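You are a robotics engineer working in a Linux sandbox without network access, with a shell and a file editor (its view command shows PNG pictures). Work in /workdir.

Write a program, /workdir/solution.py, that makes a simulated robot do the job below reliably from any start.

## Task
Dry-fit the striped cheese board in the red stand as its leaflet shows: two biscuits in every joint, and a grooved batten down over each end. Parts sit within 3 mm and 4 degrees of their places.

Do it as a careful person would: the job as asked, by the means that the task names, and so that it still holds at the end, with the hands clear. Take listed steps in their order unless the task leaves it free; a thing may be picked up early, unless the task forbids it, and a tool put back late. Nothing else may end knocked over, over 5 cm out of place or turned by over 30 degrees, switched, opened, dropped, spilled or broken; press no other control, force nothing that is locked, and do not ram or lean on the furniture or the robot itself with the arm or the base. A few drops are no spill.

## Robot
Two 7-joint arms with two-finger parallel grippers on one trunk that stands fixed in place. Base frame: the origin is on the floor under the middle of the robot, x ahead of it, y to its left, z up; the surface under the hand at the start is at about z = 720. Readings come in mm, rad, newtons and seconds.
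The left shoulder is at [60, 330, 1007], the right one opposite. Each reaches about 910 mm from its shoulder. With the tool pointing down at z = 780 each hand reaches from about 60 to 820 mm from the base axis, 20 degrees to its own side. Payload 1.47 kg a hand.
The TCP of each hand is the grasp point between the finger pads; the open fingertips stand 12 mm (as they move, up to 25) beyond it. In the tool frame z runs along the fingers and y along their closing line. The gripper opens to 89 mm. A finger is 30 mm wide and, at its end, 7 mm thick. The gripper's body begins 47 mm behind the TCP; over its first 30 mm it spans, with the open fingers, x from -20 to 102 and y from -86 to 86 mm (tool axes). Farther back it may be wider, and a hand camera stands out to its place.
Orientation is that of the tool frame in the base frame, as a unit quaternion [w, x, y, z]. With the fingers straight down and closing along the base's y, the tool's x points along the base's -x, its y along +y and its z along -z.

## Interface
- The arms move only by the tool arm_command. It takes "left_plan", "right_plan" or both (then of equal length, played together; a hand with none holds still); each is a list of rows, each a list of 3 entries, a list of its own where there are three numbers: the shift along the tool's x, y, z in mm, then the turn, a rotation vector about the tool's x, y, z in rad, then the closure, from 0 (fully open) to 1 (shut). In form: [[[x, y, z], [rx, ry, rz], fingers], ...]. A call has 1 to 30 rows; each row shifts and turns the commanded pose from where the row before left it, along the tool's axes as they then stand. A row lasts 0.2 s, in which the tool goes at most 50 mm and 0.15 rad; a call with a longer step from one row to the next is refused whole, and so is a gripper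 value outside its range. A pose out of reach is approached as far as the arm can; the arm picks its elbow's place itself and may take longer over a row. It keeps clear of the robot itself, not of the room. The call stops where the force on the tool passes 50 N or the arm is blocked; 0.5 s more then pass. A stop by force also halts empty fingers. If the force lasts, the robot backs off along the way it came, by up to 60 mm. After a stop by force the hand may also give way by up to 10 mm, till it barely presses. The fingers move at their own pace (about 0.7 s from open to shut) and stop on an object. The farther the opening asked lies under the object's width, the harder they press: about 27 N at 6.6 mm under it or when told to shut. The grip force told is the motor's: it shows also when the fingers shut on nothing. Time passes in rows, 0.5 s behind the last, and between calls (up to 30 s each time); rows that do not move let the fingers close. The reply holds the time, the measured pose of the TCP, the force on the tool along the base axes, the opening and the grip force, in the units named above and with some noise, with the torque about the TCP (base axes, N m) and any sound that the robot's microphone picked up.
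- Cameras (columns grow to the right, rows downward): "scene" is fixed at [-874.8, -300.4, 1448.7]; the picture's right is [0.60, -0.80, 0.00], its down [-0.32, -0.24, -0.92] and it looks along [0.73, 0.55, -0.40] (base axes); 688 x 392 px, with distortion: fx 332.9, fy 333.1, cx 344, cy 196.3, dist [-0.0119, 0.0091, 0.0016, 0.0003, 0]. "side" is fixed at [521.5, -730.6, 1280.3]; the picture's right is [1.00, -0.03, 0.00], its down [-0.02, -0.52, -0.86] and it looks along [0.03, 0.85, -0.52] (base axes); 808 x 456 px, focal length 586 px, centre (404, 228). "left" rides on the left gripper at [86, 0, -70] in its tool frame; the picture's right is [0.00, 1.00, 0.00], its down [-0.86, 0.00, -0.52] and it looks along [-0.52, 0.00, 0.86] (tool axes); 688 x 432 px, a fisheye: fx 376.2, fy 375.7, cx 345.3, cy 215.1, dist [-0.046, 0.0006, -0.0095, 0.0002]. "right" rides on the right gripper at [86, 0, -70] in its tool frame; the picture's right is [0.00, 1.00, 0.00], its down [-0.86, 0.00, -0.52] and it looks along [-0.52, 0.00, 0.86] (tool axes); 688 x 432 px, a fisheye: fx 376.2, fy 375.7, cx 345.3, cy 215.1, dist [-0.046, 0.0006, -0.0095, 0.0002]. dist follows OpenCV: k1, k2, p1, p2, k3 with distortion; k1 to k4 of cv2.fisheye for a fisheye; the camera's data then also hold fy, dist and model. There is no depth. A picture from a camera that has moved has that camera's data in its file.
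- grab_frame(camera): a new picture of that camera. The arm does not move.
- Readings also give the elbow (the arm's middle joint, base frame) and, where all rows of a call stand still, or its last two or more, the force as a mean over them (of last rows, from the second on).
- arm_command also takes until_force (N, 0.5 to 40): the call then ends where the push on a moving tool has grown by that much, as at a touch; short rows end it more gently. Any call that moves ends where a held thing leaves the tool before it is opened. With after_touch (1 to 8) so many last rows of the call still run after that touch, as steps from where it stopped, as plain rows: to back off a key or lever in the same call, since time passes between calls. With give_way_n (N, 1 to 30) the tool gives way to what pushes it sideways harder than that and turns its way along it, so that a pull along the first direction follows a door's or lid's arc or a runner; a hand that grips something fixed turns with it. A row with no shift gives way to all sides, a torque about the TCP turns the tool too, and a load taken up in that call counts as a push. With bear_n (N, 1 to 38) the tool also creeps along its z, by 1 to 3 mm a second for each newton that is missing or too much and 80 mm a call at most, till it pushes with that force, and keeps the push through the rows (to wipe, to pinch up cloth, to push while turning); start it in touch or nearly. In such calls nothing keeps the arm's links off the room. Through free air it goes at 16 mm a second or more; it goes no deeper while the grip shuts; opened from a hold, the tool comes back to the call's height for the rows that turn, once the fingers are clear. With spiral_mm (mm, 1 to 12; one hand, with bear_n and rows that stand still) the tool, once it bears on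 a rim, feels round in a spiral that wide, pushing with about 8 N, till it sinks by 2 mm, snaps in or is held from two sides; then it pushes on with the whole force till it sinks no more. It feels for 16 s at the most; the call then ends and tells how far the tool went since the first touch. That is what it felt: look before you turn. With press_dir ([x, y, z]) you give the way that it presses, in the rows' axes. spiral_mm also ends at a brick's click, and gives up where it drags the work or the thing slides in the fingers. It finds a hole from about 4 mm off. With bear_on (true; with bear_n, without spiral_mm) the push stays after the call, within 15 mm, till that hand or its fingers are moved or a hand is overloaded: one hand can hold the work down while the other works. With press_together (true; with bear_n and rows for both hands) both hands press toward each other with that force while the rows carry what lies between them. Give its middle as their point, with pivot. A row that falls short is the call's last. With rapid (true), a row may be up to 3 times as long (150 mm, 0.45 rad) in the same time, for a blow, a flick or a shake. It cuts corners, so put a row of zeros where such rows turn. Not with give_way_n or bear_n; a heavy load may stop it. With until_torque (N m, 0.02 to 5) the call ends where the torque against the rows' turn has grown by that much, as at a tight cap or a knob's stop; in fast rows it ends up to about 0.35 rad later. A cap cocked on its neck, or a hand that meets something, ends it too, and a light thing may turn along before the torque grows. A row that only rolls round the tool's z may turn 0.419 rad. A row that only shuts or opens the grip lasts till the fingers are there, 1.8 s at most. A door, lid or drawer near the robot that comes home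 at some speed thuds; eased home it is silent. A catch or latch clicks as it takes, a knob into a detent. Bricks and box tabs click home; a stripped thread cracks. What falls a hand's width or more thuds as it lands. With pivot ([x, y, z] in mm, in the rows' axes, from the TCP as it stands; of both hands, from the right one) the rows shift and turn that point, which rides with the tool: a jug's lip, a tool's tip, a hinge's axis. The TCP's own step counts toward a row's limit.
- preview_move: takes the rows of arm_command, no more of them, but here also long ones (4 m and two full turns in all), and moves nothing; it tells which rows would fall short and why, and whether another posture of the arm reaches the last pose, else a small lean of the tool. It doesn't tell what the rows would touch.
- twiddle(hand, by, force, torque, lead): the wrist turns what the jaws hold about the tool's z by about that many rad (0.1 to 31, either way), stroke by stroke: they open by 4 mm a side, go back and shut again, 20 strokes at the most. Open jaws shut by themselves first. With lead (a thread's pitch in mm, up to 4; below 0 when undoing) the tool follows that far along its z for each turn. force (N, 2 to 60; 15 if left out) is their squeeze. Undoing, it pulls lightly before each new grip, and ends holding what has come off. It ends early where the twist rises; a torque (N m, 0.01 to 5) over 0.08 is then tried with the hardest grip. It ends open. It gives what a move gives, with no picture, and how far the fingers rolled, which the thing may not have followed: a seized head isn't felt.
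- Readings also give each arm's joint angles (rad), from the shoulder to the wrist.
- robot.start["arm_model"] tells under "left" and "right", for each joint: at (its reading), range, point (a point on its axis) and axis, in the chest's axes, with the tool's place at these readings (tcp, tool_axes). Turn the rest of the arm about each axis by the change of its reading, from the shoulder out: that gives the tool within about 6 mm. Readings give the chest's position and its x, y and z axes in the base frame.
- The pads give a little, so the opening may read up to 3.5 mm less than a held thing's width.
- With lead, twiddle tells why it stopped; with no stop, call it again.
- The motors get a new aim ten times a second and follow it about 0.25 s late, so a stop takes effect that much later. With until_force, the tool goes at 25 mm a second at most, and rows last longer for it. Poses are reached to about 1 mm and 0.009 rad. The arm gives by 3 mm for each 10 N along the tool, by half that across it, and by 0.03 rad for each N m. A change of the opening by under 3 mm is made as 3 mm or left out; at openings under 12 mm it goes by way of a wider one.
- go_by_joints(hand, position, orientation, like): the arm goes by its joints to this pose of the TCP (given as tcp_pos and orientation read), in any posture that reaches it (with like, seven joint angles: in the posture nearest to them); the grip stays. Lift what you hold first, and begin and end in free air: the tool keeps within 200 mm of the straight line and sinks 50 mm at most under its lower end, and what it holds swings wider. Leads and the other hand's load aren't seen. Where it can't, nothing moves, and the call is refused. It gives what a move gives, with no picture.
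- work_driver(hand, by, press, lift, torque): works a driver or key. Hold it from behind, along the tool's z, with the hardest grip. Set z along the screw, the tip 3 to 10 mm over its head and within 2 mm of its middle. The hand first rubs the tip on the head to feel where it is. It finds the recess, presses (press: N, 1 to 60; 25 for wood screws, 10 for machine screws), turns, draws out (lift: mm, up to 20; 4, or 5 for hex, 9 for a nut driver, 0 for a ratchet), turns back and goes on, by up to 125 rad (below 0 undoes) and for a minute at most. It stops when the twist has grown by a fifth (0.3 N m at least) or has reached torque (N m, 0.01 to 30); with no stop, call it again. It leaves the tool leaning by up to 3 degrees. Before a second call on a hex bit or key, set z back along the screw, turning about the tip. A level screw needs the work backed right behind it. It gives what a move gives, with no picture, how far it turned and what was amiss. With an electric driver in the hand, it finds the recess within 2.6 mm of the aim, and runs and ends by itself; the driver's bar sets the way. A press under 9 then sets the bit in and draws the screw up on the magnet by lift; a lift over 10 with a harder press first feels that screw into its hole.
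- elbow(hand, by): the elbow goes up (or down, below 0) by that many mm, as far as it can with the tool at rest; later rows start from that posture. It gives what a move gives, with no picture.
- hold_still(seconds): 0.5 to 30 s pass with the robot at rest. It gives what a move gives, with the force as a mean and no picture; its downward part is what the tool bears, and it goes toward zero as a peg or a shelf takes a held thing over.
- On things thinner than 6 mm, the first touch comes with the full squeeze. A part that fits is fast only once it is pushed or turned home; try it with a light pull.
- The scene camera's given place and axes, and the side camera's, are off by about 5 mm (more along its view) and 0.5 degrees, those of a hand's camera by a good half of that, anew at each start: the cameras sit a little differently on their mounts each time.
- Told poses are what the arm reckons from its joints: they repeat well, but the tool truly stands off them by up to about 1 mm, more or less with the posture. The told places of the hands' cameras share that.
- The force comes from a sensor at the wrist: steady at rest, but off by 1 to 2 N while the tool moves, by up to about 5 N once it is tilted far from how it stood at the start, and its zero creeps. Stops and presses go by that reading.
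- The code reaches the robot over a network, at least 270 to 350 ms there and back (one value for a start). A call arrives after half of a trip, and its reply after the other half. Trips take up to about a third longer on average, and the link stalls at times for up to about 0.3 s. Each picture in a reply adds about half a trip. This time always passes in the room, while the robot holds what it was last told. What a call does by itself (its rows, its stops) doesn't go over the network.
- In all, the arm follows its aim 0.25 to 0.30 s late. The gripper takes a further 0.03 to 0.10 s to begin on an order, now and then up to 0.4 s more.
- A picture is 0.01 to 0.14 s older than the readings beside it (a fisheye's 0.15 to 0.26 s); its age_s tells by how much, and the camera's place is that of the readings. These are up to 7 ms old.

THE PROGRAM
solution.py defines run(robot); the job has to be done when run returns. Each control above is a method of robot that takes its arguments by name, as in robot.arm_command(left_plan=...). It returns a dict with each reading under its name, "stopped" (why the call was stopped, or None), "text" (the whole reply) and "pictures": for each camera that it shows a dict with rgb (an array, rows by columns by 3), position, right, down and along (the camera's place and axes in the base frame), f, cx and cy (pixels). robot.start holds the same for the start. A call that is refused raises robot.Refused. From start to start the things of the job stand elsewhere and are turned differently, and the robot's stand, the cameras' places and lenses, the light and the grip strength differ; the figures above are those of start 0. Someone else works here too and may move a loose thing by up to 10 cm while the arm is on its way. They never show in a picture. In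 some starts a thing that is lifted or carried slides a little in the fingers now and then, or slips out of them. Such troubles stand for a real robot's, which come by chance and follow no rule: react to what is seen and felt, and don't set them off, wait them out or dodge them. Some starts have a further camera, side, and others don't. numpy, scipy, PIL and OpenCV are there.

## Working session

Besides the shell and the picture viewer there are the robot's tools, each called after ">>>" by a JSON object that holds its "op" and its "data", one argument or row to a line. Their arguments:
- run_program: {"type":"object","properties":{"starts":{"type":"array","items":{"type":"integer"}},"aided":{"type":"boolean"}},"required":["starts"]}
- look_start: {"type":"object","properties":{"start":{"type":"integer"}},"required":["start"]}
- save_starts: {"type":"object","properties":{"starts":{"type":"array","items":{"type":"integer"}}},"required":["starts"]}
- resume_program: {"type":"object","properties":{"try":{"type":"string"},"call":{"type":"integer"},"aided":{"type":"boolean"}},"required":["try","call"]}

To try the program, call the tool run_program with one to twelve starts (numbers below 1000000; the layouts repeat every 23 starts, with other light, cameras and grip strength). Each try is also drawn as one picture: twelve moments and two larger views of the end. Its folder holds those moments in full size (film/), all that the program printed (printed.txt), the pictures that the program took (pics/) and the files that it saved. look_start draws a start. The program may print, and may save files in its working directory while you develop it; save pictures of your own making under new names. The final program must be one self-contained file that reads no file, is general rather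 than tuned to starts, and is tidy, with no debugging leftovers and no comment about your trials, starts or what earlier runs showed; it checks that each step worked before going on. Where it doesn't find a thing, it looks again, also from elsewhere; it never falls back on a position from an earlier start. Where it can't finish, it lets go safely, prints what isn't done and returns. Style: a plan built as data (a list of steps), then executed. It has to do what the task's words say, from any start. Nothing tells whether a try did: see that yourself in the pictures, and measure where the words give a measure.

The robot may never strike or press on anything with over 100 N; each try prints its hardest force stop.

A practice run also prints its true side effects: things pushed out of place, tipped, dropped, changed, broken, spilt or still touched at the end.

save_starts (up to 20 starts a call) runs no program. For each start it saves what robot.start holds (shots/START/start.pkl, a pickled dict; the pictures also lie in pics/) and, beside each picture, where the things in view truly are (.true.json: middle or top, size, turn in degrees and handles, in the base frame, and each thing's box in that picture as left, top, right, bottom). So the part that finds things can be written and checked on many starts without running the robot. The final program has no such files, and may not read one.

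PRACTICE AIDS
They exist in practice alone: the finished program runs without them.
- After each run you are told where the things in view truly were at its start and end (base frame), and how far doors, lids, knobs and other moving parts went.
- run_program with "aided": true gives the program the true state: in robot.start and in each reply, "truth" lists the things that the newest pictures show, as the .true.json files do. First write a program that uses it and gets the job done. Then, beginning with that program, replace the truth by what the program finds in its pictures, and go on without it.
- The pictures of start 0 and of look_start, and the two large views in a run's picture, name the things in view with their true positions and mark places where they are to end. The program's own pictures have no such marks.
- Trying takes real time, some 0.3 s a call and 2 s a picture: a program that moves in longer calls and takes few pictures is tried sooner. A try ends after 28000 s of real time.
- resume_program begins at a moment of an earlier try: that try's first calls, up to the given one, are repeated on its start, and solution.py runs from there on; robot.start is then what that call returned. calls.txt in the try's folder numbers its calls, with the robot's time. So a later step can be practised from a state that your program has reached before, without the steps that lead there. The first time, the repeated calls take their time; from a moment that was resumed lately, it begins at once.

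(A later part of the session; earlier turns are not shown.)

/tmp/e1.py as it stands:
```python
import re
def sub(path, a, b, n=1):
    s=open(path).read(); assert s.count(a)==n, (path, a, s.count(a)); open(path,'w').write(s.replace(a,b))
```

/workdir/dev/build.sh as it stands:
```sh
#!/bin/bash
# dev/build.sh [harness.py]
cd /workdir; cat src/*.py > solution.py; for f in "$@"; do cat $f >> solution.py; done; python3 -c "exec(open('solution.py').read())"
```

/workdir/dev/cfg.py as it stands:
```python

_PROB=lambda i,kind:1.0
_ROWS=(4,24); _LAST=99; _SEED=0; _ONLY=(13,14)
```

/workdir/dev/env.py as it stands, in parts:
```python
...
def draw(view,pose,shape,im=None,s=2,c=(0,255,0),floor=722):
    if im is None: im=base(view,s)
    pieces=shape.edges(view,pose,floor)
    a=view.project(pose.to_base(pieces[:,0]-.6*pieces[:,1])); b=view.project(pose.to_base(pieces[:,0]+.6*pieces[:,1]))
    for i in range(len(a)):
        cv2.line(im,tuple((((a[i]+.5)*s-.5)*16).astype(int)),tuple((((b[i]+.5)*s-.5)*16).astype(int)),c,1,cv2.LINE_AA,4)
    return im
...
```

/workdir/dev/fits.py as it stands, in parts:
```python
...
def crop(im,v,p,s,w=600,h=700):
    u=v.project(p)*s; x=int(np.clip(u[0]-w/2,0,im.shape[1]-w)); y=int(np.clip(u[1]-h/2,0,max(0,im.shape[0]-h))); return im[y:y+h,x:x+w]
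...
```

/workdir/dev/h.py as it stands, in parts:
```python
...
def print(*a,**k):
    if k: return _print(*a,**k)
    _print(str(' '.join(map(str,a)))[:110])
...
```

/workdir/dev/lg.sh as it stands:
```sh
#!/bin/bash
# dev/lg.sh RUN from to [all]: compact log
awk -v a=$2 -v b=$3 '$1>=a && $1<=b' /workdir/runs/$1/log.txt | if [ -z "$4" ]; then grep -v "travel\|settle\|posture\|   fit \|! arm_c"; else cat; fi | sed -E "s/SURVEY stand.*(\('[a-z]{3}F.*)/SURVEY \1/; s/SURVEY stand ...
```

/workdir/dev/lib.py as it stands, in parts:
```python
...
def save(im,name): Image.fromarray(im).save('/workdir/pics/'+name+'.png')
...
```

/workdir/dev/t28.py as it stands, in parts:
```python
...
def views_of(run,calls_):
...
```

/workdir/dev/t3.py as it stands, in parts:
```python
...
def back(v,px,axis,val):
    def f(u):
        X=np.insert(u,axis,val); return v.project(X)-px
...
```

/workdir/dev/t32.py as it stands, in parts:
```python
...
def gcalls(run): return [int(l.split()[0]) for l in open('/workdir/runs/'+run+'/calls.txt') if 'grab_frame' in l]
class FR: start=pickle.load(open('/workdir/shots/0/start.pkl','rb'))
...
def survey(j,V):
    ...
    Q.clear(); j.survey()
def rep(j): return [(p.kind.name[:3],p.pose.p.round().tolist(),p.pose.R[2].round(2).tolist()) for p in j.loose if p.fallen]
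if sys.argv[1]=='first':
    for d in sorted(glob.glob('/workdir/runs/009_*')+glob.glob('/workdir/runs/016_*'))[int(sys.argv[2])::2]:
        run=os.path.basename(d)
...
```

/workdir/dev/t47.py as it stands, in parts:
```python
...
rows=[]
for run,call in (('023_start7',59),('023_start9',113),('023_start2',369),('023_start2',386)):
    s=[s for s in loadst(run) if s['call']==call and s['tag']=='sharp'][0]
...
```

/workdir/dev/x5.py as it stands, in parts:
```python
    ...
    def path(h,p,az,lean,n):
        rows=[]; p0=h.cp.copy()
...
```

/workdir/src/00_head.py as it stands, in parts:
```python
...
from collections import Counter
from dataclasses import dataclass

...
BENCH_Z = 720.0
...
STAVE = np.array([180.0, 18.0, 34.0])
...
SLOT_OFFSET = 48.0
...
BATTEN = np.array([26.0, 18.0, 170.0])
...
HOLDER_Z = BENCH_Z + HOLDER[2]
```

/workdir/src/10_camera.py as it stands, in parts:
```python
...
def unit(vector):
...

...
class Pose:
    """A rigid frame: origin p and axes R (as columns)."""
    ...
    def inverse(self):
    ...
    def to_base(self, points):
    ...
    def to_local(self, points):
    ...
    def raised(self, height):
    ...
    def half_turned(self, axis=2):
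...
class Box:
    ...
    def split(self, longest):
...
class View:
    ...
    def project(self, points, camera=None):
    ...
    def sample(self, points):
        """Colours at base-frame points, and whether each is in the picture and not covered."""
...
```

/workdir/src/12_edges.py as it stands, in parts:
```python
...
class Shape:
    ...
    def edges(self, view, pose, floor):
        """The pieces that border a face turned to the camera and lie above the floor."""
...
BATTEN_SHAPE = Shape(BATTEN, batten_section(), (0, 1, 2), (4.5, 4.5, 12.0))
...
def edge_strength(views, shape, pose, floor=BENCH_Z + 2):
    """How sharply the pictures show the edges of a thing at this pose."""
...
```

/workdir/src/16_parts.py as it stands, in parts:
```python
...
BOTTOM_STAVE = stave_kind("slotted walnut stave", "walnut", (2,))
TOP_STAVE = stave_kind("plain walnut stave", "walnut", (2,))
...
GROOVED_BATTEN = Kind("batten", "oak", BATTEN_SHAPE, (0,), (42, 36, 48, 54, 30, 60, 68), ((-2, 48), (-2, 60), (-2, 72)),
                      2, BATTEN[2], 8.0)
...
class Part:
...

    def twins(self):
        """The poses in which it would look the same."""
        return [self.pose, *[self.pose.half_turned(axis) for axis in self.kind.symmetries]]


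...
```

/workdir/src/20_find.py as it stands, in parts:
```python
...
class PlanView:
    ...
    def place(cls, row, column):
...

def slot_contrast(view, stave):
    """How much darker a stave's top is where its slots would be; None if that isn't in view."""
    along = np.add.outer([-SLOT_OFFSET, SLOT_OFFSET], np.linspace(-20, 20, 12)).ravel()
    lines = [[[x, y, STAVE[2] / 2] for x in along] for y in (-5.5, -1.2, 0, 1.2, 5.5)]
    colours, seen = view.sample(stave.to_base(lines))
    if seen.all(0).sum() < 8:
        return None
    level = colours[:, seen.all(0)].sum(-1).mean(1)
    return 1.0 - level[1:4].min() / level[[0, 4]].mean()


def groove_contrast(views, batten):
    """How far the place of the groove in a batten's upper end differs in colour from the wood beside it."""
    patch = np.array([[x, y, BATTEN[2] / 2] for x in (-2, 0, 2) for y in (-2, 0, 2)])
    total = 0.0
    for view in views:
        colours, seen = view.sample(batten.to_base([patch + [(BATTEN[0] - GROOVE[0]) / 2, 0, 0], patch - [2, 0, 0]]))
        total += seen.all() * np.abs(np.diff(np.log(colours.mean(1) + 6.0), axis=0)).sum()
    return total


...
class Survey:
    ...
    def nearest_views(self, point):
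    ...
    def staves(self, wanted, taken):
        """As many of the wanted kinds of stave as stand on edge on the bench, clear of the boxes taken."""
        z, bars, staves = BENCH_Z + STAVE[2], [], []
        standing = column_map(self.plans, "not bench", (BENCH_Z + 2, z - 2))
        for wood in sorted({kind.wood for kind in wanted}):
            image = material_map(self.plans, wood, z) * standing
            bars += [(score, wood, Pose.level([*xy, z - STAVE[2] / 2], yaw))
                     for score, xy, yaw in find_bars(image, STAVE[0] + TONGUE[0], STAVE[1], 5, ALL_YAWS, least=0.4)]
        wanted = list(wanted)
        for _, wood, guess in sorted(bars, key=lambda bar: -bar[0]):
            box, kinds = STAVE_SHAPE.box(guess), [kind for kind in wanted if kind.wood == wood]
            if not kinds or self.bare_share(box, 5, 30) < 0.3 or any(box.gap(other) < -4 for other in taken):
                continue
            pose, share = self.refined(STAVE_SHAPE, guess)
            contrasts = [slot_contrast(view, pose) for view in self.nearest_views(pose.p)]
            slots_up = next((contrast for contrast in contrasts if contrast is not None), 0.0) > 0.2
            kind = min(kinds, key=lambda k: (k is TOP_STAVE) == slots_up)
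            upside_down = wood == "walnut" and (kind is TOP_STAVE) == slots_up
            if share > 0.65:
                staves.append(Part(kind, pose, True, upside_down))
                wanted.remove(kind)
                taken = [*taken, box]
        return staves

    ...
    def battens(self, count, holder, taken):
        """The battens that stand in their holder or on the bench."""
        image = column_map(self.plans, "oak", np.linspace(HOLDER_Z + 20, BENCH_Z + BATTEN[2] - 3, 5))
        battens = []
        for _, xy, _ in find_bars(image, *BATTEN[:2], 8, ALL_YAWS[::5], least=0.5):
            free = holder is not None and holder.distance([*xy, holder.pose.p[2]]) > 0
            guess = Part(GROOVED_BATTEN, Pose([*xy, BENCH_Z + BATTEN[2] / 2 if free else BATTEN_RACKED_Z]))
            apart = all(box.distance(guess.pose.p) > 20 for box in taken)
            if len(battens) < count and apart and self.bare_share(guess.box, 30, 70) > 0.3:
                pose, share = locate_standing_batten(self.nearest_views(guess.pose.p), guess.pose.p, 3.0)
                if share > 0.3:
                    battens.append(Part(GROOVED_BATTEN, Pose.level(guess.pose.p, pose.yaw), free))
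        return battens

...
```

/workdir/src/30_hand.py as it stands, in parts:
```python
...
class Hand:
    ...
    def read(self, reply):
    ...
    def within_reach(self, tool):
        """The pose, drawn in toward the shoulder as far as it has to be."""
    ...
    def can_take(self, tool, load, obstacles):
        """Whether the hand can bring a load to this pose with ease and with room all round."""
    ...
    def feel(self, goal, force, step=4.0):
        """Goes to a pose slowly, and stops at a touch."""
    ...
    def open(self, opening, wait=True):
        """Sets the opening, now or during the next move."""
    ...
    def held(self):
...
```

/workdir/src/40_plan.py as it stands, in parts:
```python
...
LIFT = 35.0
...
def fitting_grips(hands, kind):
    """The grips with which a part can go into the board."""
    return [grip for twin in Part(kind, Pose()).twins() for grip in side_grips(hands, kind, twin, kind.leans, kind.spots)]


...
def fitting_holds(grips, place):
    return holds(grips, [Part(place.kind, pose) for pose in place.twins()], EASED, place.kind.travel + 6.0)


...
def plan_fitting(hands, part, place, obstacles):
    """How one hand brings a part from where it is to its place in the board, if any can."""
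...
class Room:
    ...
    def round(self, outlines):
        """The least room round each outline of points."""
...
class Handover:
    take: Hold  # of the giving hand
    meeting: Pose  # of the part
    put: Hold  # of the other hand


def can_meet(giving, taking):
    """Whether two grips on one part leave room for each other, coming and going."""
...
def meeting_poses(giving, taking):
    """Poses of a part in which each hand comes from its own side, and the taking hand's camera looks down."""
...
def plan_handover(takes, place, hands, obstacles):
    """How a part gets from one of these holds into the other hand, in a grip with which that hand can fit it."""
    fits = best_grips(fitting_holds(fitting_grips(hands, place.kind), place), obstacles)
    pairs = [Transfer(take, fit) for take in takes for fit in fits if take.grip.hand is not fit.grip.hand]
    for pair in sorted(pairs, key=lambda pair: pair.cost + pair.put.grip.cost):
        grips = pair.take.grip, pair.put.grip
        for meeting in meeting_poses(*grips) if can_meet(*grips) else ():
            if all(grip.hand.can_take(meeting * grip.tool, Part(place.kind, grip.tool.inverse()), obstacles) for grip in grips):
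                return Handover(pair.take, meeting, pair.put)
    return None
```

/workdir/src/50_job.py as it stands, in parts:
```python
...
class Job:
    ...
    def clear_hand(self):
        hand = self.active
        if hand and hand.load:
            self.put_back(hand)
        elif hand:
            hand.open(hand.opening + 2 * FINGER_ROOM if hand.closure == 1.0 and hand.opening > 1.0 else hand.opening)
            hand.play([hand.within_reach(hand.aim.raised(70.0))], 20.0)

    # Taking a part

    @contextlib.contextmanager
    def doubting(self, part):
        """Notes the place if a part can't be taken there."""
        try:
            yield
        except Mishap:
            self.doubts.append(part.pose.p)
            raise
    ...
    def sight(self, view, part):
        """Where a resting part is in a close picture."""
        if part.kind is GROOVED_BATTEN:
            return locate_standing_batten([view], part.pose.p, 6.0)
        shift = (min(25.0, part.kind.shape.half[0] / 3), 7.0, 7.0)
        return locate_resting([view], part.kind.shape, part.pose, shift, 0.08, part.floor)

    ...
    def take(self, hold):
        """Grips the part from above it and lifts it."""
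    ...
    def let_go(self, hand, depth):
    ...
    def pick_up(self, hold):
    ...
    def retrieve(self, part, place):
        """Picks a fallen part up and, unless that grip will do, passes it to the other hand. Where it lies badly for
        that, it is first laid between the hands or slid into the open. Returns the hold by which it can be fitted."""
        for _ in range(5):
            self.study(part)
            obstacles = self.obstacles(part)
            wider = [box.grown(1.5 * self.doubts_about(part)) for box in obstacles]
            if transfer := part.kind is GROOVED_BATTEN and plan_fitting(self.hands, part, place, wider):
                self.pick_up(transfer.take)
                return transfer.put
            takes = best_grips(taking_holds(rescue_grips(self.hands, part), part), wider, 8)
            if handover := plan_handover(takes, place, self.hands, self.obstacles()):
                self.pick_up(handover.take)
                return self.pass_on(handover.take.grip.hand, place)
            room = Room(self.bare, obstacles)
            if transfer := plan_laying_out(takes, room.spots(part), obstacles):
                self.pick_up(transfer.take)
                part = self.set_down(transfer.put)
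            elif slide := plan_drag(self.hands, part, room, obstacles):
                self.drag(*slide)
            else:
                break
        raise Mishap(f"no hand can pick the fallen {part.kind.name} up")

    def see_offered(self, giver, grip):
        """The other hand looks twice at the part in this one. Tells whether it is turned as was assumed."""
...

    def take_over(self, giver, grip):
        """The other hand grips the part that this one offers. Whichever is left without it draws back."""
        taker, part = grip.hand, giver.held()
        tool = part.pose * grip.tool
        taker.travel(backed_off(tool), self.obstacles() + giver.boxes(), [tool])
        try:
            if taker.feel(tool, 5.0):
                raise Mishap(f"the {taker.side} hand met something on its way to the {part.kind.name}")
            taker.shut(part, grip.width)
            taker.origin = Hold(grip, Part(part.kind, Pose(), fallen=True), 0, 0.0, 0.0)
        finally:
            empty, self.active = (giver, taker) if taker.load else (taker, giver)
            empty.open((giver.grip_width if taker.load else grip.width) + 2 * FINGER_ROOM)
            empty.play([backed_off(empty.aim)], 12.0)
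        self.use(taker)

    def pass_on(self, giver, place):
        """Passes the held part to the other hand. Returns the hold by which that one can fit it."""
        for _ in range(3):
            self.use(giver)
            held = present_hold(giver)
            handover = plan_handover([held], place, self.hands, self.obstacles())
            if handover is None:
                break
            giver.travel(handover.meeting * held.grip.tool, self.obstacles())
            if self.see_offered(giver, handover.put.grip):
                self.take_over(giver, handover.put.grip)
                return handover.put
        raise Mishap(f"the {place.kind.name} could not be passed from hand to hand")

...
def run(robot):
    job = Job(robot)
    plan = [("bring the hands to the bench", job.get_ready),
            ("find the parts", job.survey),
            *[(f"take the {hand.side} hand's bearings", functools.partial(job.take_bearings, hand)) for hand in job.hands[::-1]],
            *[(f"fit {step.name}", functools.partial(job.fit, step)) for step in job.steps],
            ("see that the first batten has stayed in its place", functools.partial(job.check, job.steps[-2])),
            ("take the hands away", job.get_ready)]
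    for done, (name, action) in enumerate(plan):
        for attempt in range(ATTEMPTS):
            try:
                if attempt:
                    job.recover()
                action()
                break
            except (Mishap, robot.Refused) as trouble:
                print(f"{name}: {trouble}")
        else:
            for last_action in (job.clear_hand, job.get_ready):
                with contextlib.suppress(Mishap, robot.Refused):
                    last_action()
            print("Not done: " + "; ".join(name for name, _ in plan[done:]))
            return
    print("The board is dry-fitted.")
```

```bash
cd /workdir; cat > /tmp/e2.py <<'EOF'
exec(open('/tmp/e1.py').read())
s=open('src/20_find.py').read()
a=s.index('def slot_contrast'); b=s.index('def groove_contrast')
s=s[:a]+'''# Lines along the faces that have slots or a groove. The outer two run beside the recess.
SLOT_LINES = np.array([[[end * SLOT_OFFSET + x, y, STAVE[2] / 2] for end in (1, -1) for x in np.linspace(-20, 20, 12)]
                       for y in (-5.5, -1.2, 0, 1.2, 5.5)])
GROOVE_LINES = np.array([[[BATTEN[0] / 2 - 1, y, z] for z in np.linspace(-70, 70, 24)] for y in (-7, -3, 0, 3, 7)])


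def recess_contrasts(views, pose, lines):
    """For each picture that shows this face of a part: how much darker it is where its recess would be."""
    for view in views:
        colours, seen = view.sample(pose.to_base(lines))
        if seen.all(0).sum() >= 8 and unit(pose.to_local(view.camera.p)) @ unit(lines.mean((0, 1))) > 0.18:
            level = colours[:, seen.all(0)].sum(-1).mean(1)
            yield 1.0 - level[1:4].min() / level[[0, 4]].min()


'''+s[b:]
open('src/20_find.py','w').write(s)
sub('src/20_find.py','''            contrasts = [slot_contrast(view, pose) for view in self.nearest_views(pose.p)]
            slots_up = next((contrast for contrast in contrasts if contrast is not None), 0.0) > 0.2
''','''            slots_up = next(recess_contrasts(self.nearest_views(pose.p), pose, SLOT_LINES), 0.0) > 0.2
''')
s=open('src/22_stray.py').read()
a=s.index('    if part.kind is GROOVED_BATTEN:\n        return max((part.pose')
s=s[:a]+'''    marked = {GROOVED_BATTEN: (GROOVE_LINES, 2), BOTTOM_STAVE: (SLOT_LINES, 0), TOP_STAVE: (SLOT_LINES * [1, 1, -1], 0)}
    if part.kind not in marked:
        return part.pose
    lines, axis = marked[part.kind]
    return max((part.pose, part.pose.half_turned(axis)),
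               key=lambda way: sum(contrast - 0.1 for contrast in recess_contrasts(views, way, lines)))


'''
open('src/22_stray.py','w').write(s)

sub('src/16_parts.py','''    def twins(self):
        """The poses in which it would look the same."""
        return [self.pose, *[self.pose.half_turned(axis) for axis in self.kind.symmetries]]
''','''    def twins(self, axis):
        """Its pose, and that after a half turn about this axis if it would look the same then."""
        return [self.pose, *[self.pose.half_turned(axis)] * (axis in self.kind.symmetries)]
''')
sub('src/40_plan.py','''for twin in Part(kind, Pose()).twins() for grip''','''for twin in Part(kind, Pose()).twins(2) for grip''')
sub('src/40_plan.py','''for pose in place.twins()]''','''for pose in place.twins(2)]''')
sub('src/40_plan.py','''    meeting: Pose  # of the part
    put: Hold  # of the other hand
''','''    meeting: Pose  # of the part
    grip: Grip  # of the other hand
    put: Hold  # with that grip, which may have the part upside down
''')
sub('src/40_plan.py','''    for pair in sorted(pairs, key=lambda pair: pair.cost + pair.put.grip.cost):
        grips = pair.take.grip, pair.put.grip
        for meeting in meeting_poses(*grips) if can_meet(*grips) else ():
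            if all(grip.hand.can_take(meeting * grip.tool, Part(place.kind, grip.tool.inverse()), obstacles) for grip in grips):
                return Handover(pair.take, meeting, pair.put)
''','''    pairs.sort(key=lambda pair: pair.cost + pair.put.grip.cost)
    for pair, twin in itertools.product(pairs, Part(place.kind, Pose()).twins(0)):
        grips = pair.take.grip, replace(pair.put.grip, tool=twin * pair.put.grip.tool)
        for meeting in meeting_poses(*grips) if can_meet(*grips) else ():
            if all(grip.hand.can_take(meeting * grip.tool, Part(place.kind, grip.tool.inverse()), obstacles) for grip in grips):
                return Handover(pair.take, meeting, grips[1], pair.put)
''')
sub('src/00_head.py','import dataclass','import dataclass, replace')
sub('src/50_job.py','''            if transfer := part.kind is GROOVED_BATTEN and plan_fitting(self.hands, part, place, wider):
                self.pick_up(transfer.take)
                return transfer.put
''','''            for pose in part.twins(0) if part.kind is GROOVED_BATTEN else ():
                part.pose = pose
                if transfer := plan_fitting(self.hands, part, place, wider):
                    self.pick_up(transfer.take)
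                    return transfer.put
''')
sub('src/50_job.py','''    def take_over(self, giver, grip):
        """The other hand grips the part that this one offers. Whichever is left without it draws back."""
        taker, part = grip.hand, giver.held()
        tool = part.pose * grip.tool
''','''    def take_over(self, giver, handover):
        """The other hand grips the part that this one offers. Whichever is left without it draws back."""
        grip, tool = handover.put.grip, giver.held().pose * handover.grip.tool
        taker, part = grip.hand, Part(giver.load.kind, tool * grip.tool.inverse())
''')
sub('src/50_job.py','''            if self.see_offered(giver, handover.put.grip):
                self.take_over(giver, handover.put.grip)
''','''            if self.see_offered(giver, handover.grip):
                self.take_over(giver, handover)
''')
sub('src/50_job.py','''    # Taking a part
''','''    def lay_down(self):
        """Lowers whatever a hand still holds till it touches, and lets it go."""
        for hand in self.hands:
            if hand.load:
                hand.feel(hand.within_reach(hand.aim.raised(BENCH_Z - hand.aim.p[2])), 3.0, 8.0)
                self.let_go(hand, LIFT)

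    # Taking a part
''')
sub('src/50_job.py','(job.clear_hand, job.get_ready)','(job.clear_hand, job.lay_down, job.get_ready)')
EOF
python3 /tmp/e2.py; dev/build.sh; grep -n "twins\|slot_contrast" src/*.py dev/fake.py dev/t45.py dev/h.py; cat dev/all.sh dev/cov.sh; cat dev/t45.py
```

```text
src/16_parts.py:56:    def twins(self, axis):
src/40_plan.py:78:    return [grip for twin in Part(kind, Pose()).twins(2) for grip in side_grips(hands, kind, twin, kind.leans, kind.spots)]
src/40_plan.py:137:    return holds(grips, [Part(place.kind, pose) for pose in place.twins(2)], EASED, place.kind.travel + 6.0)
src/40_plan.py:319:    for pair, twin in itertools.product(pairs, Part(place.kind, Pose()).twins(0)):
src/50_job.py:360:            for pose in part.twins(0) if part.kind is GROOVED_BATTEN else ():
cd /workdir; (python3 dev/fake.py 0 1 2 3 4 5 6 7 8 9 10 11 > /tmp/a.txt 2>&1 &  python3 dev/fake.py 12 13 14 15 16 17 18 19 20 21 22 > /tmp/b.txt 2>&1; wait); cat /tmp/a.txt /tmp/b.txt | cut -c1-500
cd /workdir; (timeout 560 python3 dev/t45.py 1 40 t > /tmp/t.txt 2>&1 & (timeout 280 python3 dev/t45.py 1 40 s > /tmp/s.txt 2>&1; timeout 280 python3 dev/t45.py 1 60 b > /tmp/b.txt 2>&1); wait); for k in b s t; do echo $k; sed -E 's/.*://; s/\[[^]]*\]//g; s/ [0-9]+s//' /tmp/$k.txt | sort | uniq -c | tr '\n' ';' | tr -s ' '; echo; grep -v "^ok" /tmp/$k.txt | sed -E 's/\. +/ /g; s/ +/ /g' | cut -c1-130; done; cat /tmp/[bst].txt | sed -E 's/.* ([0-9]+)s$/\1/' | sort -n | tail -3 | tr '\n' ' '
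# planning coverage for flat strays: t45.py seed count kindfilter
__name__='x'
exec(open('/workdir/dev/t11.py').read())
rng=np.random.default_rng(int(sys.argv[1]))
def stage(n,i):
    j=mk(n)
    for k,step in enumerate(j.steps[:i+1]):
        parts=sorted([p for p in j.loose if p.kind is step.part.kind],key=lambda p:p.pose.p[0]*(1 if p.kind is GROOVED_BATTEN else -1)); j.loose.remove(parts[0])
        if k<i: j.put_in[step]=None; j.fitted[step]=step.part
    return j,parts[0]
def trail(part,D):
    q=D[0].tool().to_base([-15,0,FINGER_REACH]); q[2]=part.pose.p[2]; c=part.pose.p; a=np.linalg.norm(q-c)
    if a<20: return part.pose.shifted(D[1])
    u0=u=unit(q-c); L=a+35
    for k in range(20): r=q-u*L; q=q+D[1]/20; u=unit(q-r)
    return Pose(q-u*a,turn(UP*np.arctan2(np.cross(u0,u)[2],u0@u))@part.pose.R)
for _ in range(int(sys.argv[2])):
    n=rng.integers(23); i=rng.choice({'b':[1,2,4,5,7,8,10,11],'s':[0,3,6,9,12],'t':[13,14]}[sys.argv[3]]); j,src=stage(n,i); step=j.steps[i]; kind=step.part.kind; place=step.part.carried(j.stand)
    obs=j.obstacles()
    while 1:
        R=turn([0,0,rng.uniform(0,6.3)])@(turn([np.pi/2*rng.choice([1,-1]),0,0]) if kind is not GROOVED_BATTEN else turn([np.pi/2,0,0])@turn([0,0,np.pi/2*rng.integers(4)]))
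        u=rng.uniform(); p=u*src.pose.p+(1-u)*place.pose.p+rng.normal(size=3)*50
        part=Part(kind,laid_level(kind.shape,Pose(p,R),720),True,True)
        if kind is OVAL_BISCUIT:
            for b in (j.rack,STAND_SHAPE.box(j.stand)):
                if b.distance([*p[:2],b.pose.p[2]])<-8: part.pose=laid_level(kind.shape,part.pose,b.pose.p[2]+b.half[2])
        if 505<p[0]<860 and all(part.box.gap(o)>-0.01 for o in obs): break
    out='L%d s%d %s yaw%d up%d%s:'%(n,i,part.pose.p.round(),np.degrees(np.arctan2(*part.pose.R[1::-1,kind.shape.half.argmax()]))%180,np.abs(R[2]).argmax(),'+-'[int(R[2].sum()<0)]); t=time.time(); ok=0
    for _ in range(5):
        takes=best_grips(taking_holds(rescue_grips(j.hands,part),part),obs,8)
        if kind is GROOVED_BATTEN and plan_fitting(j.hands,part,place,obs): out+=' F'; ok=1; break
        if plan_handover(takes,place,j.hands,obs+[part.box]): out+=' H'; ok=1; break
        room=Room(j.bare,obs)
        if T:=plan_laying_out(takes,room.spots(part),obs): part=T.put.part; out+=' L%s'%part.pose.p[:2].round()
        elif D:=plan_drag(j.hands,part,room,obs): part.pose=trail(part,D); out+=' D%s'%D[1][:2].round()
        else: out+=' takes%d'%len(takes); break
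    print('ok ' if ok else 'BAD',out,'%.0fs'%(time.time()-t),flush=True)
```

```bash
cd /workdir; cat > dev/t48.py <<'EOF'
# offline survey: batten candidates
__name__='x'
exec(open('/workdir/dev/t32.py').read().split("if sys.argv[1]=='first'")[0])
_l=locate_standing_batten
def ll(views,middle,shift):
    p,q=_l(views,middle,shift); print('   batten',middle.round(),'q%.2f'%q,'e%.2f'%(edge_strength(views,BATTEN_SHAPE,p,HOLDER_Z+2)/sum(len(BATTEN_SHAPE.edges(v,p,HOLDER_Z+2)) for v in views))); return p,q
locate_standing_batten=ll
_f=find_bars
def ff(image,l,w,n,y,least=0.3):
    r=_f(image,l,w,n,y,least)
    if l==26: print('   bars',[(round(s,2),xy.tolist()) for s,xy,_ in r])
    return r
find_bars=ff
for run,lo,hi in (('023_start8',29,50),('023_start9',28,49)):
    G=gcalls(run); j=Job(FR); survey(j,views_of(run,G[:4])); print([c for c in G if lo<=c<=hi])
    V=views_of(run,[c for c in G if lo<=c<=hi]); survey(j,V); print(run,len(j.loose),rep(j))
    save(hst([crop(draw(v,Pose([842,420,805]),BATTEN_SHAPE,s=1,floor=0),v,np.array([842,420,805]),1,300,400) for v in V[:8] if 0<v.project(np.array([842,420,805]))[0]<688]),run[-1])
EOF
python3 dev/t48.py
```

```text
   bars [(0.91, [730.0, -312.0]), (0.86, [798.0, -310.0]), (0.55, [762.0, 646.0]), (0.54, [764.0, 418.0])]
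   batten [ 730. -312.  811.] q0.69 e1.65
   batten [ 798. -310.  811.] q0.59 e1.55
[33, 35, 39, 41, 43, 45, 48, 50]
   bars [(0.84, [798.0, -310.0]), (0.57, [762.0, 646.0]), (0.55, [766.0, 418.0])]
   batten [ 798. -310.  811.] q0.66 e1.59
   batten [766. 418. 805.] q0.19 e0.46
   bars [(0.87, [798.0, -310.0]), (0.56, [844.0, 418.0]), (0.55, [842.0, 646.0])]
   batten [844. 418. 805.] q0.31 e0.61
023_start8 15 []
   bars [(0.88, [730.0, -312.0]), (0.85, [798.0, -310.0]), (0.58, [760.0, 646.0]), (0.55, [764.0, 420.0])]
   batten [ 730. -312.  811.] q0.72 e1.69
   batten [ 798. -310.  811.] q0.67 e1.68
[32, 34, 38, 40, 42, 44, 47, 49]
   bars [(0.83, [798.0, -310.0]), (0.57, [760.0, 646.0]), (0.56, [764.0, 420.0])]
   batten [ 798. -310.  811.] q0.71 e1.65
   bars [(0.88, [798.0, -310.0]), (0.56, [840.0, 646.0]), (0.56, [842.0, 420.0])]
   batten [842. 420. 805.] q0.27 e0.39
023_start9 15 [('bat', [709.0, 15.0, 748.0], [-0.33, -0.94, 0.01])]
```

```bash
cd /workdir; cat > /tmp/e2.py <<'EOF'
exec(open('/tmp/e1.py').read())
sub('src/20_find.py','''                if share > 0.3:
                    battens''','''                if share > (0.45 if free else 0.3):
                    battens''')
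sub('dev/t45.py',"plan_fitting(j.hands,part,place,obs)","any(plan_fitting(j.hands,Part(kind,q,True,True),place,obs) for q in part.twins(0))")
EOF
python3 /tmp/e2.py; dev/build.sh; cat > dev/t49.py <<'EOF'
__name__='x'
exec(open('/workdir/dev/t32.py').read().split("if sys.argv[1]=='first'")[0])
_r2=recess_contrasts; C=[]
def rc(V,p,l):
    r=list(_r2(V,p,l)); C.append([round(float(x),2) for x in r]); return iter(r)
recess_contrasts=rc
for d in sorted(glob.glob('/workdir/runs/009_*')+glob.glob('/workdir/runs/016_*'))[int(sys.argv[1])::2]:
    run=os.path.basename(d)
    try: V=views_of(run,gcalls(run)[:4])
    except Exception as e: continue
    j=Job(FR); C.clear(); survey(j,V); print(d[-7:],len(j.loose),[(p.kind.name[:2],c) for p,c in zip(j.loose,C) if p.kind.wood=='walnut'],rep(j))
EOF
(python3 dev/t49.py 0 > /tmp/a.txt & python3 dev/t49.py 1 > /tmp/b.txt; wait); cat /tmp/a.txt /tmp/b.txt; bash dev/all.sh | tail -30 | cut -c1-150
```

```text
_start0 15 [('pl', [-0.01, -0.02]), ('sl', [0.88, 0.73])] []
start10 15 [('pl', [-0.02, -0.01]), ('sl', [0.53, 0.92])] []
start13 15 [('pl', [-0.02, -0.02]), ('sl', [0.67, 0.76])] []
start15 15 [('pl', [-0.01, -0.0]), ('sl', [0.75, 0.73])] []
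start18 15 [('pl', [-0.01, -0.01]), ('sl', [0.62, 0.86])] []
start20 15 [('sl', [0.69, 0.84]), ('pl', [-0.0, 0.01])] []
_start5 15 [('sl', [0.89, 0.74]), ('pl', [-0.01, -0.02])] []
start16 15 [('pl', [-0.01, -0.04]), ('sl', [0.74, 0.78])] []
start24 15 [('sl', [0.67, 0.69]), ('pl', [-0.01, -0.03])] []
start27 15 [('pl', [-0.01, -0.0]), ('sl', [0.85, 0.62])] []
start30 15 [('pl', [-0.02, -0.04]), ('sl', [0.81, 0.73])] []
start41 15 [('sl', [0.64, 0.9]), ('pl', [0.0, -0.0])] []
start49 15 [('sl', [0.62, 0.91]), ('pl', [-0.01, -0.01])] []
_start1 15 [('pl', [0.0, -0.0]), ('sl', [0.71, 0.78])] []
start11 15 [('pl', [-0.02, -0.01]), ('sl', [0.74, 0.62])] []
start14 15 [('pl', [-0.01, -0.02]), ('sl', [0.63, 0.46])] []
start17 15 [('pl', [-0.01, -0.02]), ('sl', [0.89, 0.73])] []
start19 15 [('pl', [-0.01, -0.01]), ('sl', [0.55, 0.78])] []
_start3 15 [('sl', [0.55, 0.8]), ('pl', [-0.01, -0.01])] []
start12 15 [('pl', [-0.01, -0.02]), ('sl', [0.49, 0.37])] []
start22 15 [('pl', [-0.02, 0.0]), ('sl', [0.66, 0.89])] []
start25 15 [('pl', [-0.0, -0.02]), ('sl', [0.72, 0.76])] []
start29 15 [('pl', [-0.01, -0.02]), ('sl', [0.61, 0.81])] []
start33 15 [('pl', [0.0, -0.01]), ('sl', [0.49, 0.86])] []
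start42 15 [('pl', [-0.0, -0.02]), ('sl', [0.53, 0.76])] []
The board is dry-fitted.
8 t 492 cpu 9 Jr-0.1 Jl-0.1 Jr-0.1 Pbat[570. -50.]-119
The board is dry-fitted.
9 t 466 cpu 8 Jr-0.1 Pbat[570.  -0.]-119
The board is dry-fitted.
10 t 507 cpu 11 Pche[600. -30.]60 Jr-0.1 Jr-0.1 Jr-0.1 Jl-0.1 Pbat[570.  -0.]-119
The board is dry-fitted.
11 t 469 cpu 8 Jr-0.1 Jr-0.1 Jr-0.1 Jr-0.1 Jr-0.1 Pbat[570.  -0.]-119
The board is dry-fitted.
12 t 485 cpu 9 Jl-0.1 Jr-0.1 Pbat[570.   0.]-119
The board is dry-fitted.
13 t 480 cpu 9 Jr-0.1 Jr-0.1 Pbat[570.  -0.]-119
The board is dry-fitted.
14 t 491 cpu 10 Jr-0.1 Jl-0.1 Pbat[570.  -0.]-119
The board is dry-fitted.
15 t 468 cpu 11 Pche[530. 210.]90 Pbat[570.  30.]59
The board is dry-fitted.
16 t 478 cpu 8 Jr-0.1 Pbat[570.  40.]59 Jl-0.1
The board is dry-fitted.
17 t 473 cpu 8 Jr-0.1 Pbat[570.  10.]-119
The board is dry-fitted.
18 t 475 cpu 9 Jr-0.1 Pbat[570.  -0.]-119
The board is dry-fitted.
19 t 541 cpu 10 Jl-0.1 Jr-0.1 Jr-0.1 Jl-0.1 Jl-0.1 Pbat[610. -80.]89 Jr-0.1 Pbat[640.   0.]29 Jl-0.1
The board is dry-fitted.
20 t 482 cpu 9 Jr-0.1 Jl-0.1 Jl-0.1 Pbat[570.  10.]-119
The board is dry-fitted.
21 t 497 cpu 10 Pche[610.  30.]60 Jl-0.1 Jr-0.1 Pbat[570.  -0.]-119
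The board is dry-fitted.
22 t 484 cpu 9 Jl-0.1 Jl-0.1 Jl-0.1 Jr-0.1 Pbat[570.   0.]-119
```

```bash
cd /workdir; rm -rf dev/src_v6; cp -r src dev/src_v6; dev/build.sh dev/h.py dev/inj.py dev/cfg.py; cat dev/lh.sh
```

```text
#!/bin/bash
# very compact log
W=${W:-140} /workdir/dev/lg.sh "$@" | grep -v "find\|sharp\|STEP\|feel\|RECOVER\|lower\|check\| aim\|shut w\|PUTBACK\|SURVEY$" | sed -E 's/^ ?([0-9]+) [0-9.]+ /\1 /; s/MISHAP in /!/; s/\. / /g; s/\[ /[/g; s/-0\.0/0/g; s/0\.0,/0,/g; s/grooved |slotted walnut |plain walnut //'
```

>>> {"op": "run_program", "data": {
  "starts": [2,7,8,9],
  "aided": true
}}

```text
start 2: the program ran to its end; ended at 480 s after 197 calls; force stops 0; side effects: none; picture: runs/024_start2/film.png
truly, at the start (base frame, mm): tongued walnut stave middle [573.0, 128.0, 737.0], turned -39.0 degrees; tongued maple stave middle [609.0, 459.0, 737.0], turned 2.0 degrees; tongued cherry stave middle [609.0, 309.0, 737.0], turned -176.0 degrees; tongued maple stave middle [811.0, 144.0, 737.0], turned -62.0 degrees; tongued walnut stave middle [698.0, 386.0, 737.0], turned 19.0 degrees; oval beech biscuit middle [549.0, -96.0, 737.0], turned -90.0 degrees; oval beech biscuit middle [593.0, -96.0, 737.0], turned -90.0 degrees; oval beech biscuit middle [637.0, -96.0, 737.0], turned -90.0 degrees; oval beech biscuit middle [681.0, -96.0, 737.0], turned -90.0 degrees; oval beech biscuit middle [549.0, -184.0, 737.0], turned -90.0 degrees; oval beech biscuit middle [593.0, -184.0, 737.0], turned -90.0 degrees; oval beech biscuit middle [637.0, -184.0, 737.0], turned -90.0 degrees; oval beech biscuit middle [681.0, -184.0, 737.0], turned -90.0 degrees; grooved oak batten middle [730.0, -210.0, 811.0], turned -90.0 degrees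; grooved oak batten middle [800.0, -210.0, 811.0], turned -90.0 degrees; brown mailer left inner wall middle [625.0, -504.0, 721.0], turned to 0.0 degrees (shut 90.0, open 0.0)
truly, at the end (base frame, mm): tongued walnut stave middle [601.0, 174.0, 737.0], turned -39.0 degrees; tongued maple stave middle [609.0, 459.0, 737.0], turned 2.0 degrees; tongued cherry stave middle [553.0, -24.0, 729.0], turned -158.0 degrees; tongued maple stave middle [811.0, 144.0, 737.0], turned -62.0 degrees; tongued walnut stave middle [698.0, 386.0, 737.0], turned 19.0 degrees; oval beech biscuit middle [549.0, -96.0, 737.0], turned -90.0 degrees; oval beech biscuit middle [593.0, -96.0, 737.0], turned -90.0 degrees; oval beech biscuit middle [637.0, -96.0, 737.0], turned -90.0 degrees; oval beech biscuit middle [681.0, -96.0, 737.0], turned -90.0 degrees; oval beech biscuit middle [549.0, -184.0, 737.0], turned -90.0 degrees; oval beech biscuit middle [593.0, -184.0, 737.0], turned -90.0 degrees; oval beech biscuit middle [637.0, -184.0, 737.0], turned -90.0 degrees; oval beech biscuit middle [681.0, -184.0, 737.0], turned -90.0 degrees; grooved oak batten middle [725.0, -3.0, 813.0], turned -90.0 degrees; grooved oak batten middle [779.0, -50.0, 733.0], turned 0.0 degrees; brown mailer left inner wall middle [625.0, -504.0, 721.0], turned to 0.0 degrees (shut 90.0, open 0.0)
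truly, parts that move: brown mailer left inner wall turns from 90 (shut) to 0 (open) degrees: 0 at the start, 0 to 0 on the way, 0 at the end
fit right batten: the batten has left the right hand
fit left batten: the batten has left the right hand
fit left batten: the right hand did not get the batten (opening 17.9)
fit left batten: the batten could not be passed from hand to hand
fit left batten: the right hand has no clear way
fit left batten: the right hand has no clear way
fit left batten: the right hand has no clear way
fit left batten: the right hand has no clear way
fit left batten: the right hand has no clear way
Not done: fit left batten; see that the first batten has stayed in its place; take the hands away
calls 197 t 480.2

start 7: the program ran to its end; ended at 566 s after 230 calls; force stops 0; side effects: cheese batten1 was dropped, not set down; cheese batten0 was dropped, not set down; picture: runs/024_start7/film.png
truly, at the start (base frame, mm): tongued walnut stave middle [822.0, 215.0, 737.0], turned 90.0 degrees; tongued maple stave middle [611.0, 363.0, 737.0], turned -5.0 degrees; tongued cherry stave middle [583.0, 74.0, 737.0], turned 75.0 degrees; tongued maple stave middle [645.0, 291.0, 737.0], turned -163.0 degrees; tongued walnut stave middle [724.0, 446.0, 737.0], turned 0.0 degrees; oval beech biscuit middle [549.0, -96.0, 737.0], turned -90.0 degrees; oval beech biscuit middle [593.0, -96.0, 737.0], turned -90.0 degrees; oval beech biscuit middle [637.0, -96.0, 737.0], turned -90.0 degrees; oval beech biscuit middle [681.0, -96.0, 737.0], turned -90.0 degrees; oval beech biscuit middle [549.0, -184.0, 737.0], turned -90.0 degrees; oval beech biscuit middle [593.0, -184.0, 737.0], turned -90.0 degrees; oval beech biscuit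 middle [637.0, -184.0, 737.0], turned -90.0 degrees; oval beech biscuit middle [681.0, -184.0, 737.0], turned -90.0 degrees; grooved oak batten middle [730.0, -210.0, 811.0], turned -90.0 degrees; grooved oak batten middle [800.0, -210.0, 811.0], turned -90.0 degrees
truly, at the end (base frame, mm): tongued walnut stave middle [822.0, 215.0, 737.0], turned 90.0 degrees; tongued maple stave middle [611.0, 363.0, 737.0], turned -5.0 degrees; tongued cherry stave middle [583.0, 74.0, 737.0], turned 75.0 degrees; tongued maple stave middle [645.0, 291.0, 737.0], turned -163.0 degrees; tongued walnut stave middle [724.0, 446.0, 737.0], turned 0.0 degrees; oval beech biscuit middle [549.0, -96.0, 737.0], turned -90.0 degrees; oval beech biscuit middle [593.0, -96.0, 737.0], turned -90.0 degrees; oval beech biscuit middle [637.0, -96.0, 737.0], turned -90.0 degrees; oval beech biscuit middle [681.0, -96.0, 737.0], turned -90.0 degrees; oval beech biscuit middle [549.0, -184.0, 737.0], turned -90.0 degrees; oval beech biscuit middle [593.0, -184.0, 737.0], turned -90.0 degrees; oval beech biscuit middle [637.0, -184.0, 737.0], turned -90.0 degrees; oval beech biscuit middle [681.0, -184.0, 737.0], turned -90.0 degrees; grooved oak batten middle [725.0, -2.0, 813.0], turned -90.0 degrees; grooved oak batten middle [725.0, 204.0, 813.0], turned 89.0 degrees; brown mailer left inner wall middle [625.0, -504.0, 721.0], turned to 0.0 degrees (shut 90.0, open 0.0)
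truly, parts that move: brown mailer left inner wall turns from 90 (shut) to 0 (open) degrees: 0 at the start, 0 to 0 on the way, 0 at the end; brown mailer left front ear turns from 90 (shut) to 0 (open) degrees: -0 at the start, -0 to -0 on the way, -0 at the end
fit right batten: the batten has left the right hand
fit right batten: the batten has slid in the fingers
fit left batten: the batten has left the right hand
The board is dry-fitted.
calls 229 t 566.1

start 8: the program ran to its end; ended at 352 s after 145 calls; force stops 0; side effects: none; picture: runs/024_start8/film.png
truly, at the start (base frame, mm): tongued walnut stave middle [670.0, 268.0, 737.0], turned 3.0 degrees; tongued maple stave middle [590.0, 136.0, 737.0], turned 18.0 degrees; tongued cherry stave middle [584.0, -13.0, 737.0], turned -27.0 degrees; tongued maple stave middle [716.0, 211.0, 737.0], turned -7.0 degrees; tongued walnut stave middle [780.0, 353.0, 737.0], turned 1.0 degrees; oval beech biscuit middle [549.0, -196.0, 737.0], turned -90.0 degrees; oval beech biscuit middle [593.0, -196.0, 737.0], turned -90.0 degrees; oval beech biscuit middle [637.0, -196.0, 737.0], turned -90.0 degrees; oval beech biscuit middle [681.0, -196.0, 737.0], turned -90.0 degrees; oval beech biscuit middle [549.0, -284.0, 737.0], turned -90.0 degrees; oval beech biscuit middle [593.0, -284.0, 737.0], turned -90.0 degrees; oval beech biscuit middle [637.0, -284.0, 737.0], turned -90.0 degrees; oval beech biscuit middle [681.0, -284.0, 737.0], turned -90.0 degrees; grooved oak batten middle [730.0, -310.0, 811.0], turned -90.0 degrees; grooved oak batten middle [800.0, -310.0, 811.0], turned -90.0 degrees
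truly, at the end (base frame, mm): tongued walnut stave middle [670.0, 268.0, 737.0], turned 3.0 degrees; tongued maple stave middle [590.0, 136.0, 737.0], turned 18.0 degrees; tongued cherry stave middle [584.0, -13.0, 737.0], turned -27.0 degrees; tongued maple stave middle [716.0, 211.0, 737.0], turned -7.0 degrees; tongued walnut stave middle [780.0, 353.0, 737.0], turned 1.0 degrees; oval beech biscuit middle [549.0, -196.0, 737.0], turned -90.0 degrees; oval beech biscuit middle [593.0, -196.0, 737.0], turned -90.0 degrees; oval beech biscuit middle [648.0, -221.0, 734.0], turned -68.0 degrees; oval beech biscuit middle [683.0, -196.0, 737.0], turned -90.0 degrees; oval beech biscuit middle [549.0, -284.0, 737.0], turned -90.0 degrees; oval beech biscuit middle [593.0, -284.0, 737.0], turned -90.0 degrees; oval beech biscuit middle [637.0, -284.0, 737.0], turned -90.0 degrees; oval beech biscuit middle [681.0, -284.0, 737.0], turned -90.0 degrees; grooved oak batten middle [725.0, -104.0, 813.0], turned -90.0 degrees; grooved oak batten middle [725.0, 102.0, 813.0], turned 90.0 degrees; brown mailer left inner wall middle [625.0, -604.0, 721.0], turned to 0.0 degrees (shut 90.0, open 0.0)
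truly, parts that move: brown mailer left inner wall turns from 90 (shut) to 0 (open) degrees: 0 at the start, 0 to 0 on the way, 0 at the end
fit right batten: the batten has left the right hand
fit left batten: the batten has left the right hand
The board is dry-fitted.
calls 145 t 351.9

start 9: the program ran to its end; ended at 826 s after 385 calls; force stops 0; side effects: none; picture: runs/024_start9/film.png
truly, at the start (base frame, mm): tongued walnut stave middle [695.0, 393.0, 737.0], turned 2.0 degrees; tongued maple stave middle [733.0, 355.0, 737.0], turned 1.0 degrees; tongued cherry stave middle [542.0, 202.0, 737.0], turned 100.0 degrees; tongued maple stave middle [588.0, -39.0, 737.0], turned 40.0 degrees; tongued walnut stave middle [693.0, 255.0, 737.0], turned -9.0 degrees; oval beech biscuit middle [549.0, -196.0, 737.0], turned -90.0 degrees; oval beech biscuit middle [593.0, -196.0, 737.0], turned -90.0 degrees; oval beech biscuit middle [637.0, -196.0, 737.0], turned -90.0 degrees; oval beech biscuit middle [681.0, -196.0, 737.0], turned -90.0 degrees; oval beech biscuit middle [549.0, -284.0, 737.0], turned -90.0 degrees; oval beech biscuit middle [593.0, -284.0, 737.0], turned -90.0 degrees; oval beech biscuit middle [637.0, -284.0, 737.0], turned -90.0 degrees; oval beech biscuit middle [681.0, -284.0, 737.0], turned -90.0 degrees; grooved oak batten middle [730.0, -310.0, 811.0], turned -90.0 degrees; grooved oak batten middle [800.0, -310.0, 811.0], turned -90.0 degrees
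truly, at the end (base frame, mm): tongued walnut stave middle [695.0, 393.0, 737.0], turned 2.0 degrees; tongued maple stave middle [733.0, 355.0, 737.0], turned 1.0 degrees; tongued cherry stave middle [542.0, 202.0, 737.0], turned 100.0 degrees; tongued maple stave middle [576.0, -23.0, 729.0], turned 37.0 degrees; tongued walnut stave middle [693.0, 255.0, 737.0], turned -9.0 degrees; oval beech biscuit middle [549.0, -196.0, 737.0], turned -90.0 degrees; oval beech biscuit middle [593.0, -196.0, 737.0], turned -90.0 degrees; oval beech biscuit middle [637.0, -196.0, 737.0], turned -90.0 degrees; oval beech biscuit middle [681.0, -196.0, 737.0], turned -90.0 degrees; oval beech biscuit middle [549.0, -284.0, 737.0], turned -90.0 degrees; oval beech biscuit middle [593.0, -284.0, 737.0], turned -90.0 degrees; oval beech biscuit middle [637.0, -284.0, 737.0], turned -90.0 degrees; oval beech biscuit middle [681.0, -284.0, 737.0], turned -90.0 degrees; grooved oak batten middle [725.0, -104.0, 813.0], turned -90.0 degrees; grooved oak batten middle [725.0, 104.0, 813.0], turned 90.0 degrees; brown mailer left inner wall middle [625.0, -604.0, 721.0], turned to 0.0 degrees (shut 90.0, open 0.0)
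truly, parts that move: brown mailer left inner wall turns from 90 (shut) to 0 (open) degrees: 0 at the start, 0 to 0 on the way, 0 at the end
fit right batten: the batten has left the right hand
fit right batten: the batten does not go in
fit right batten: the batten does not go in
fit left batten: the batten has left the right hand
The board is dry-fitted.
calls 385 t 825.5
```

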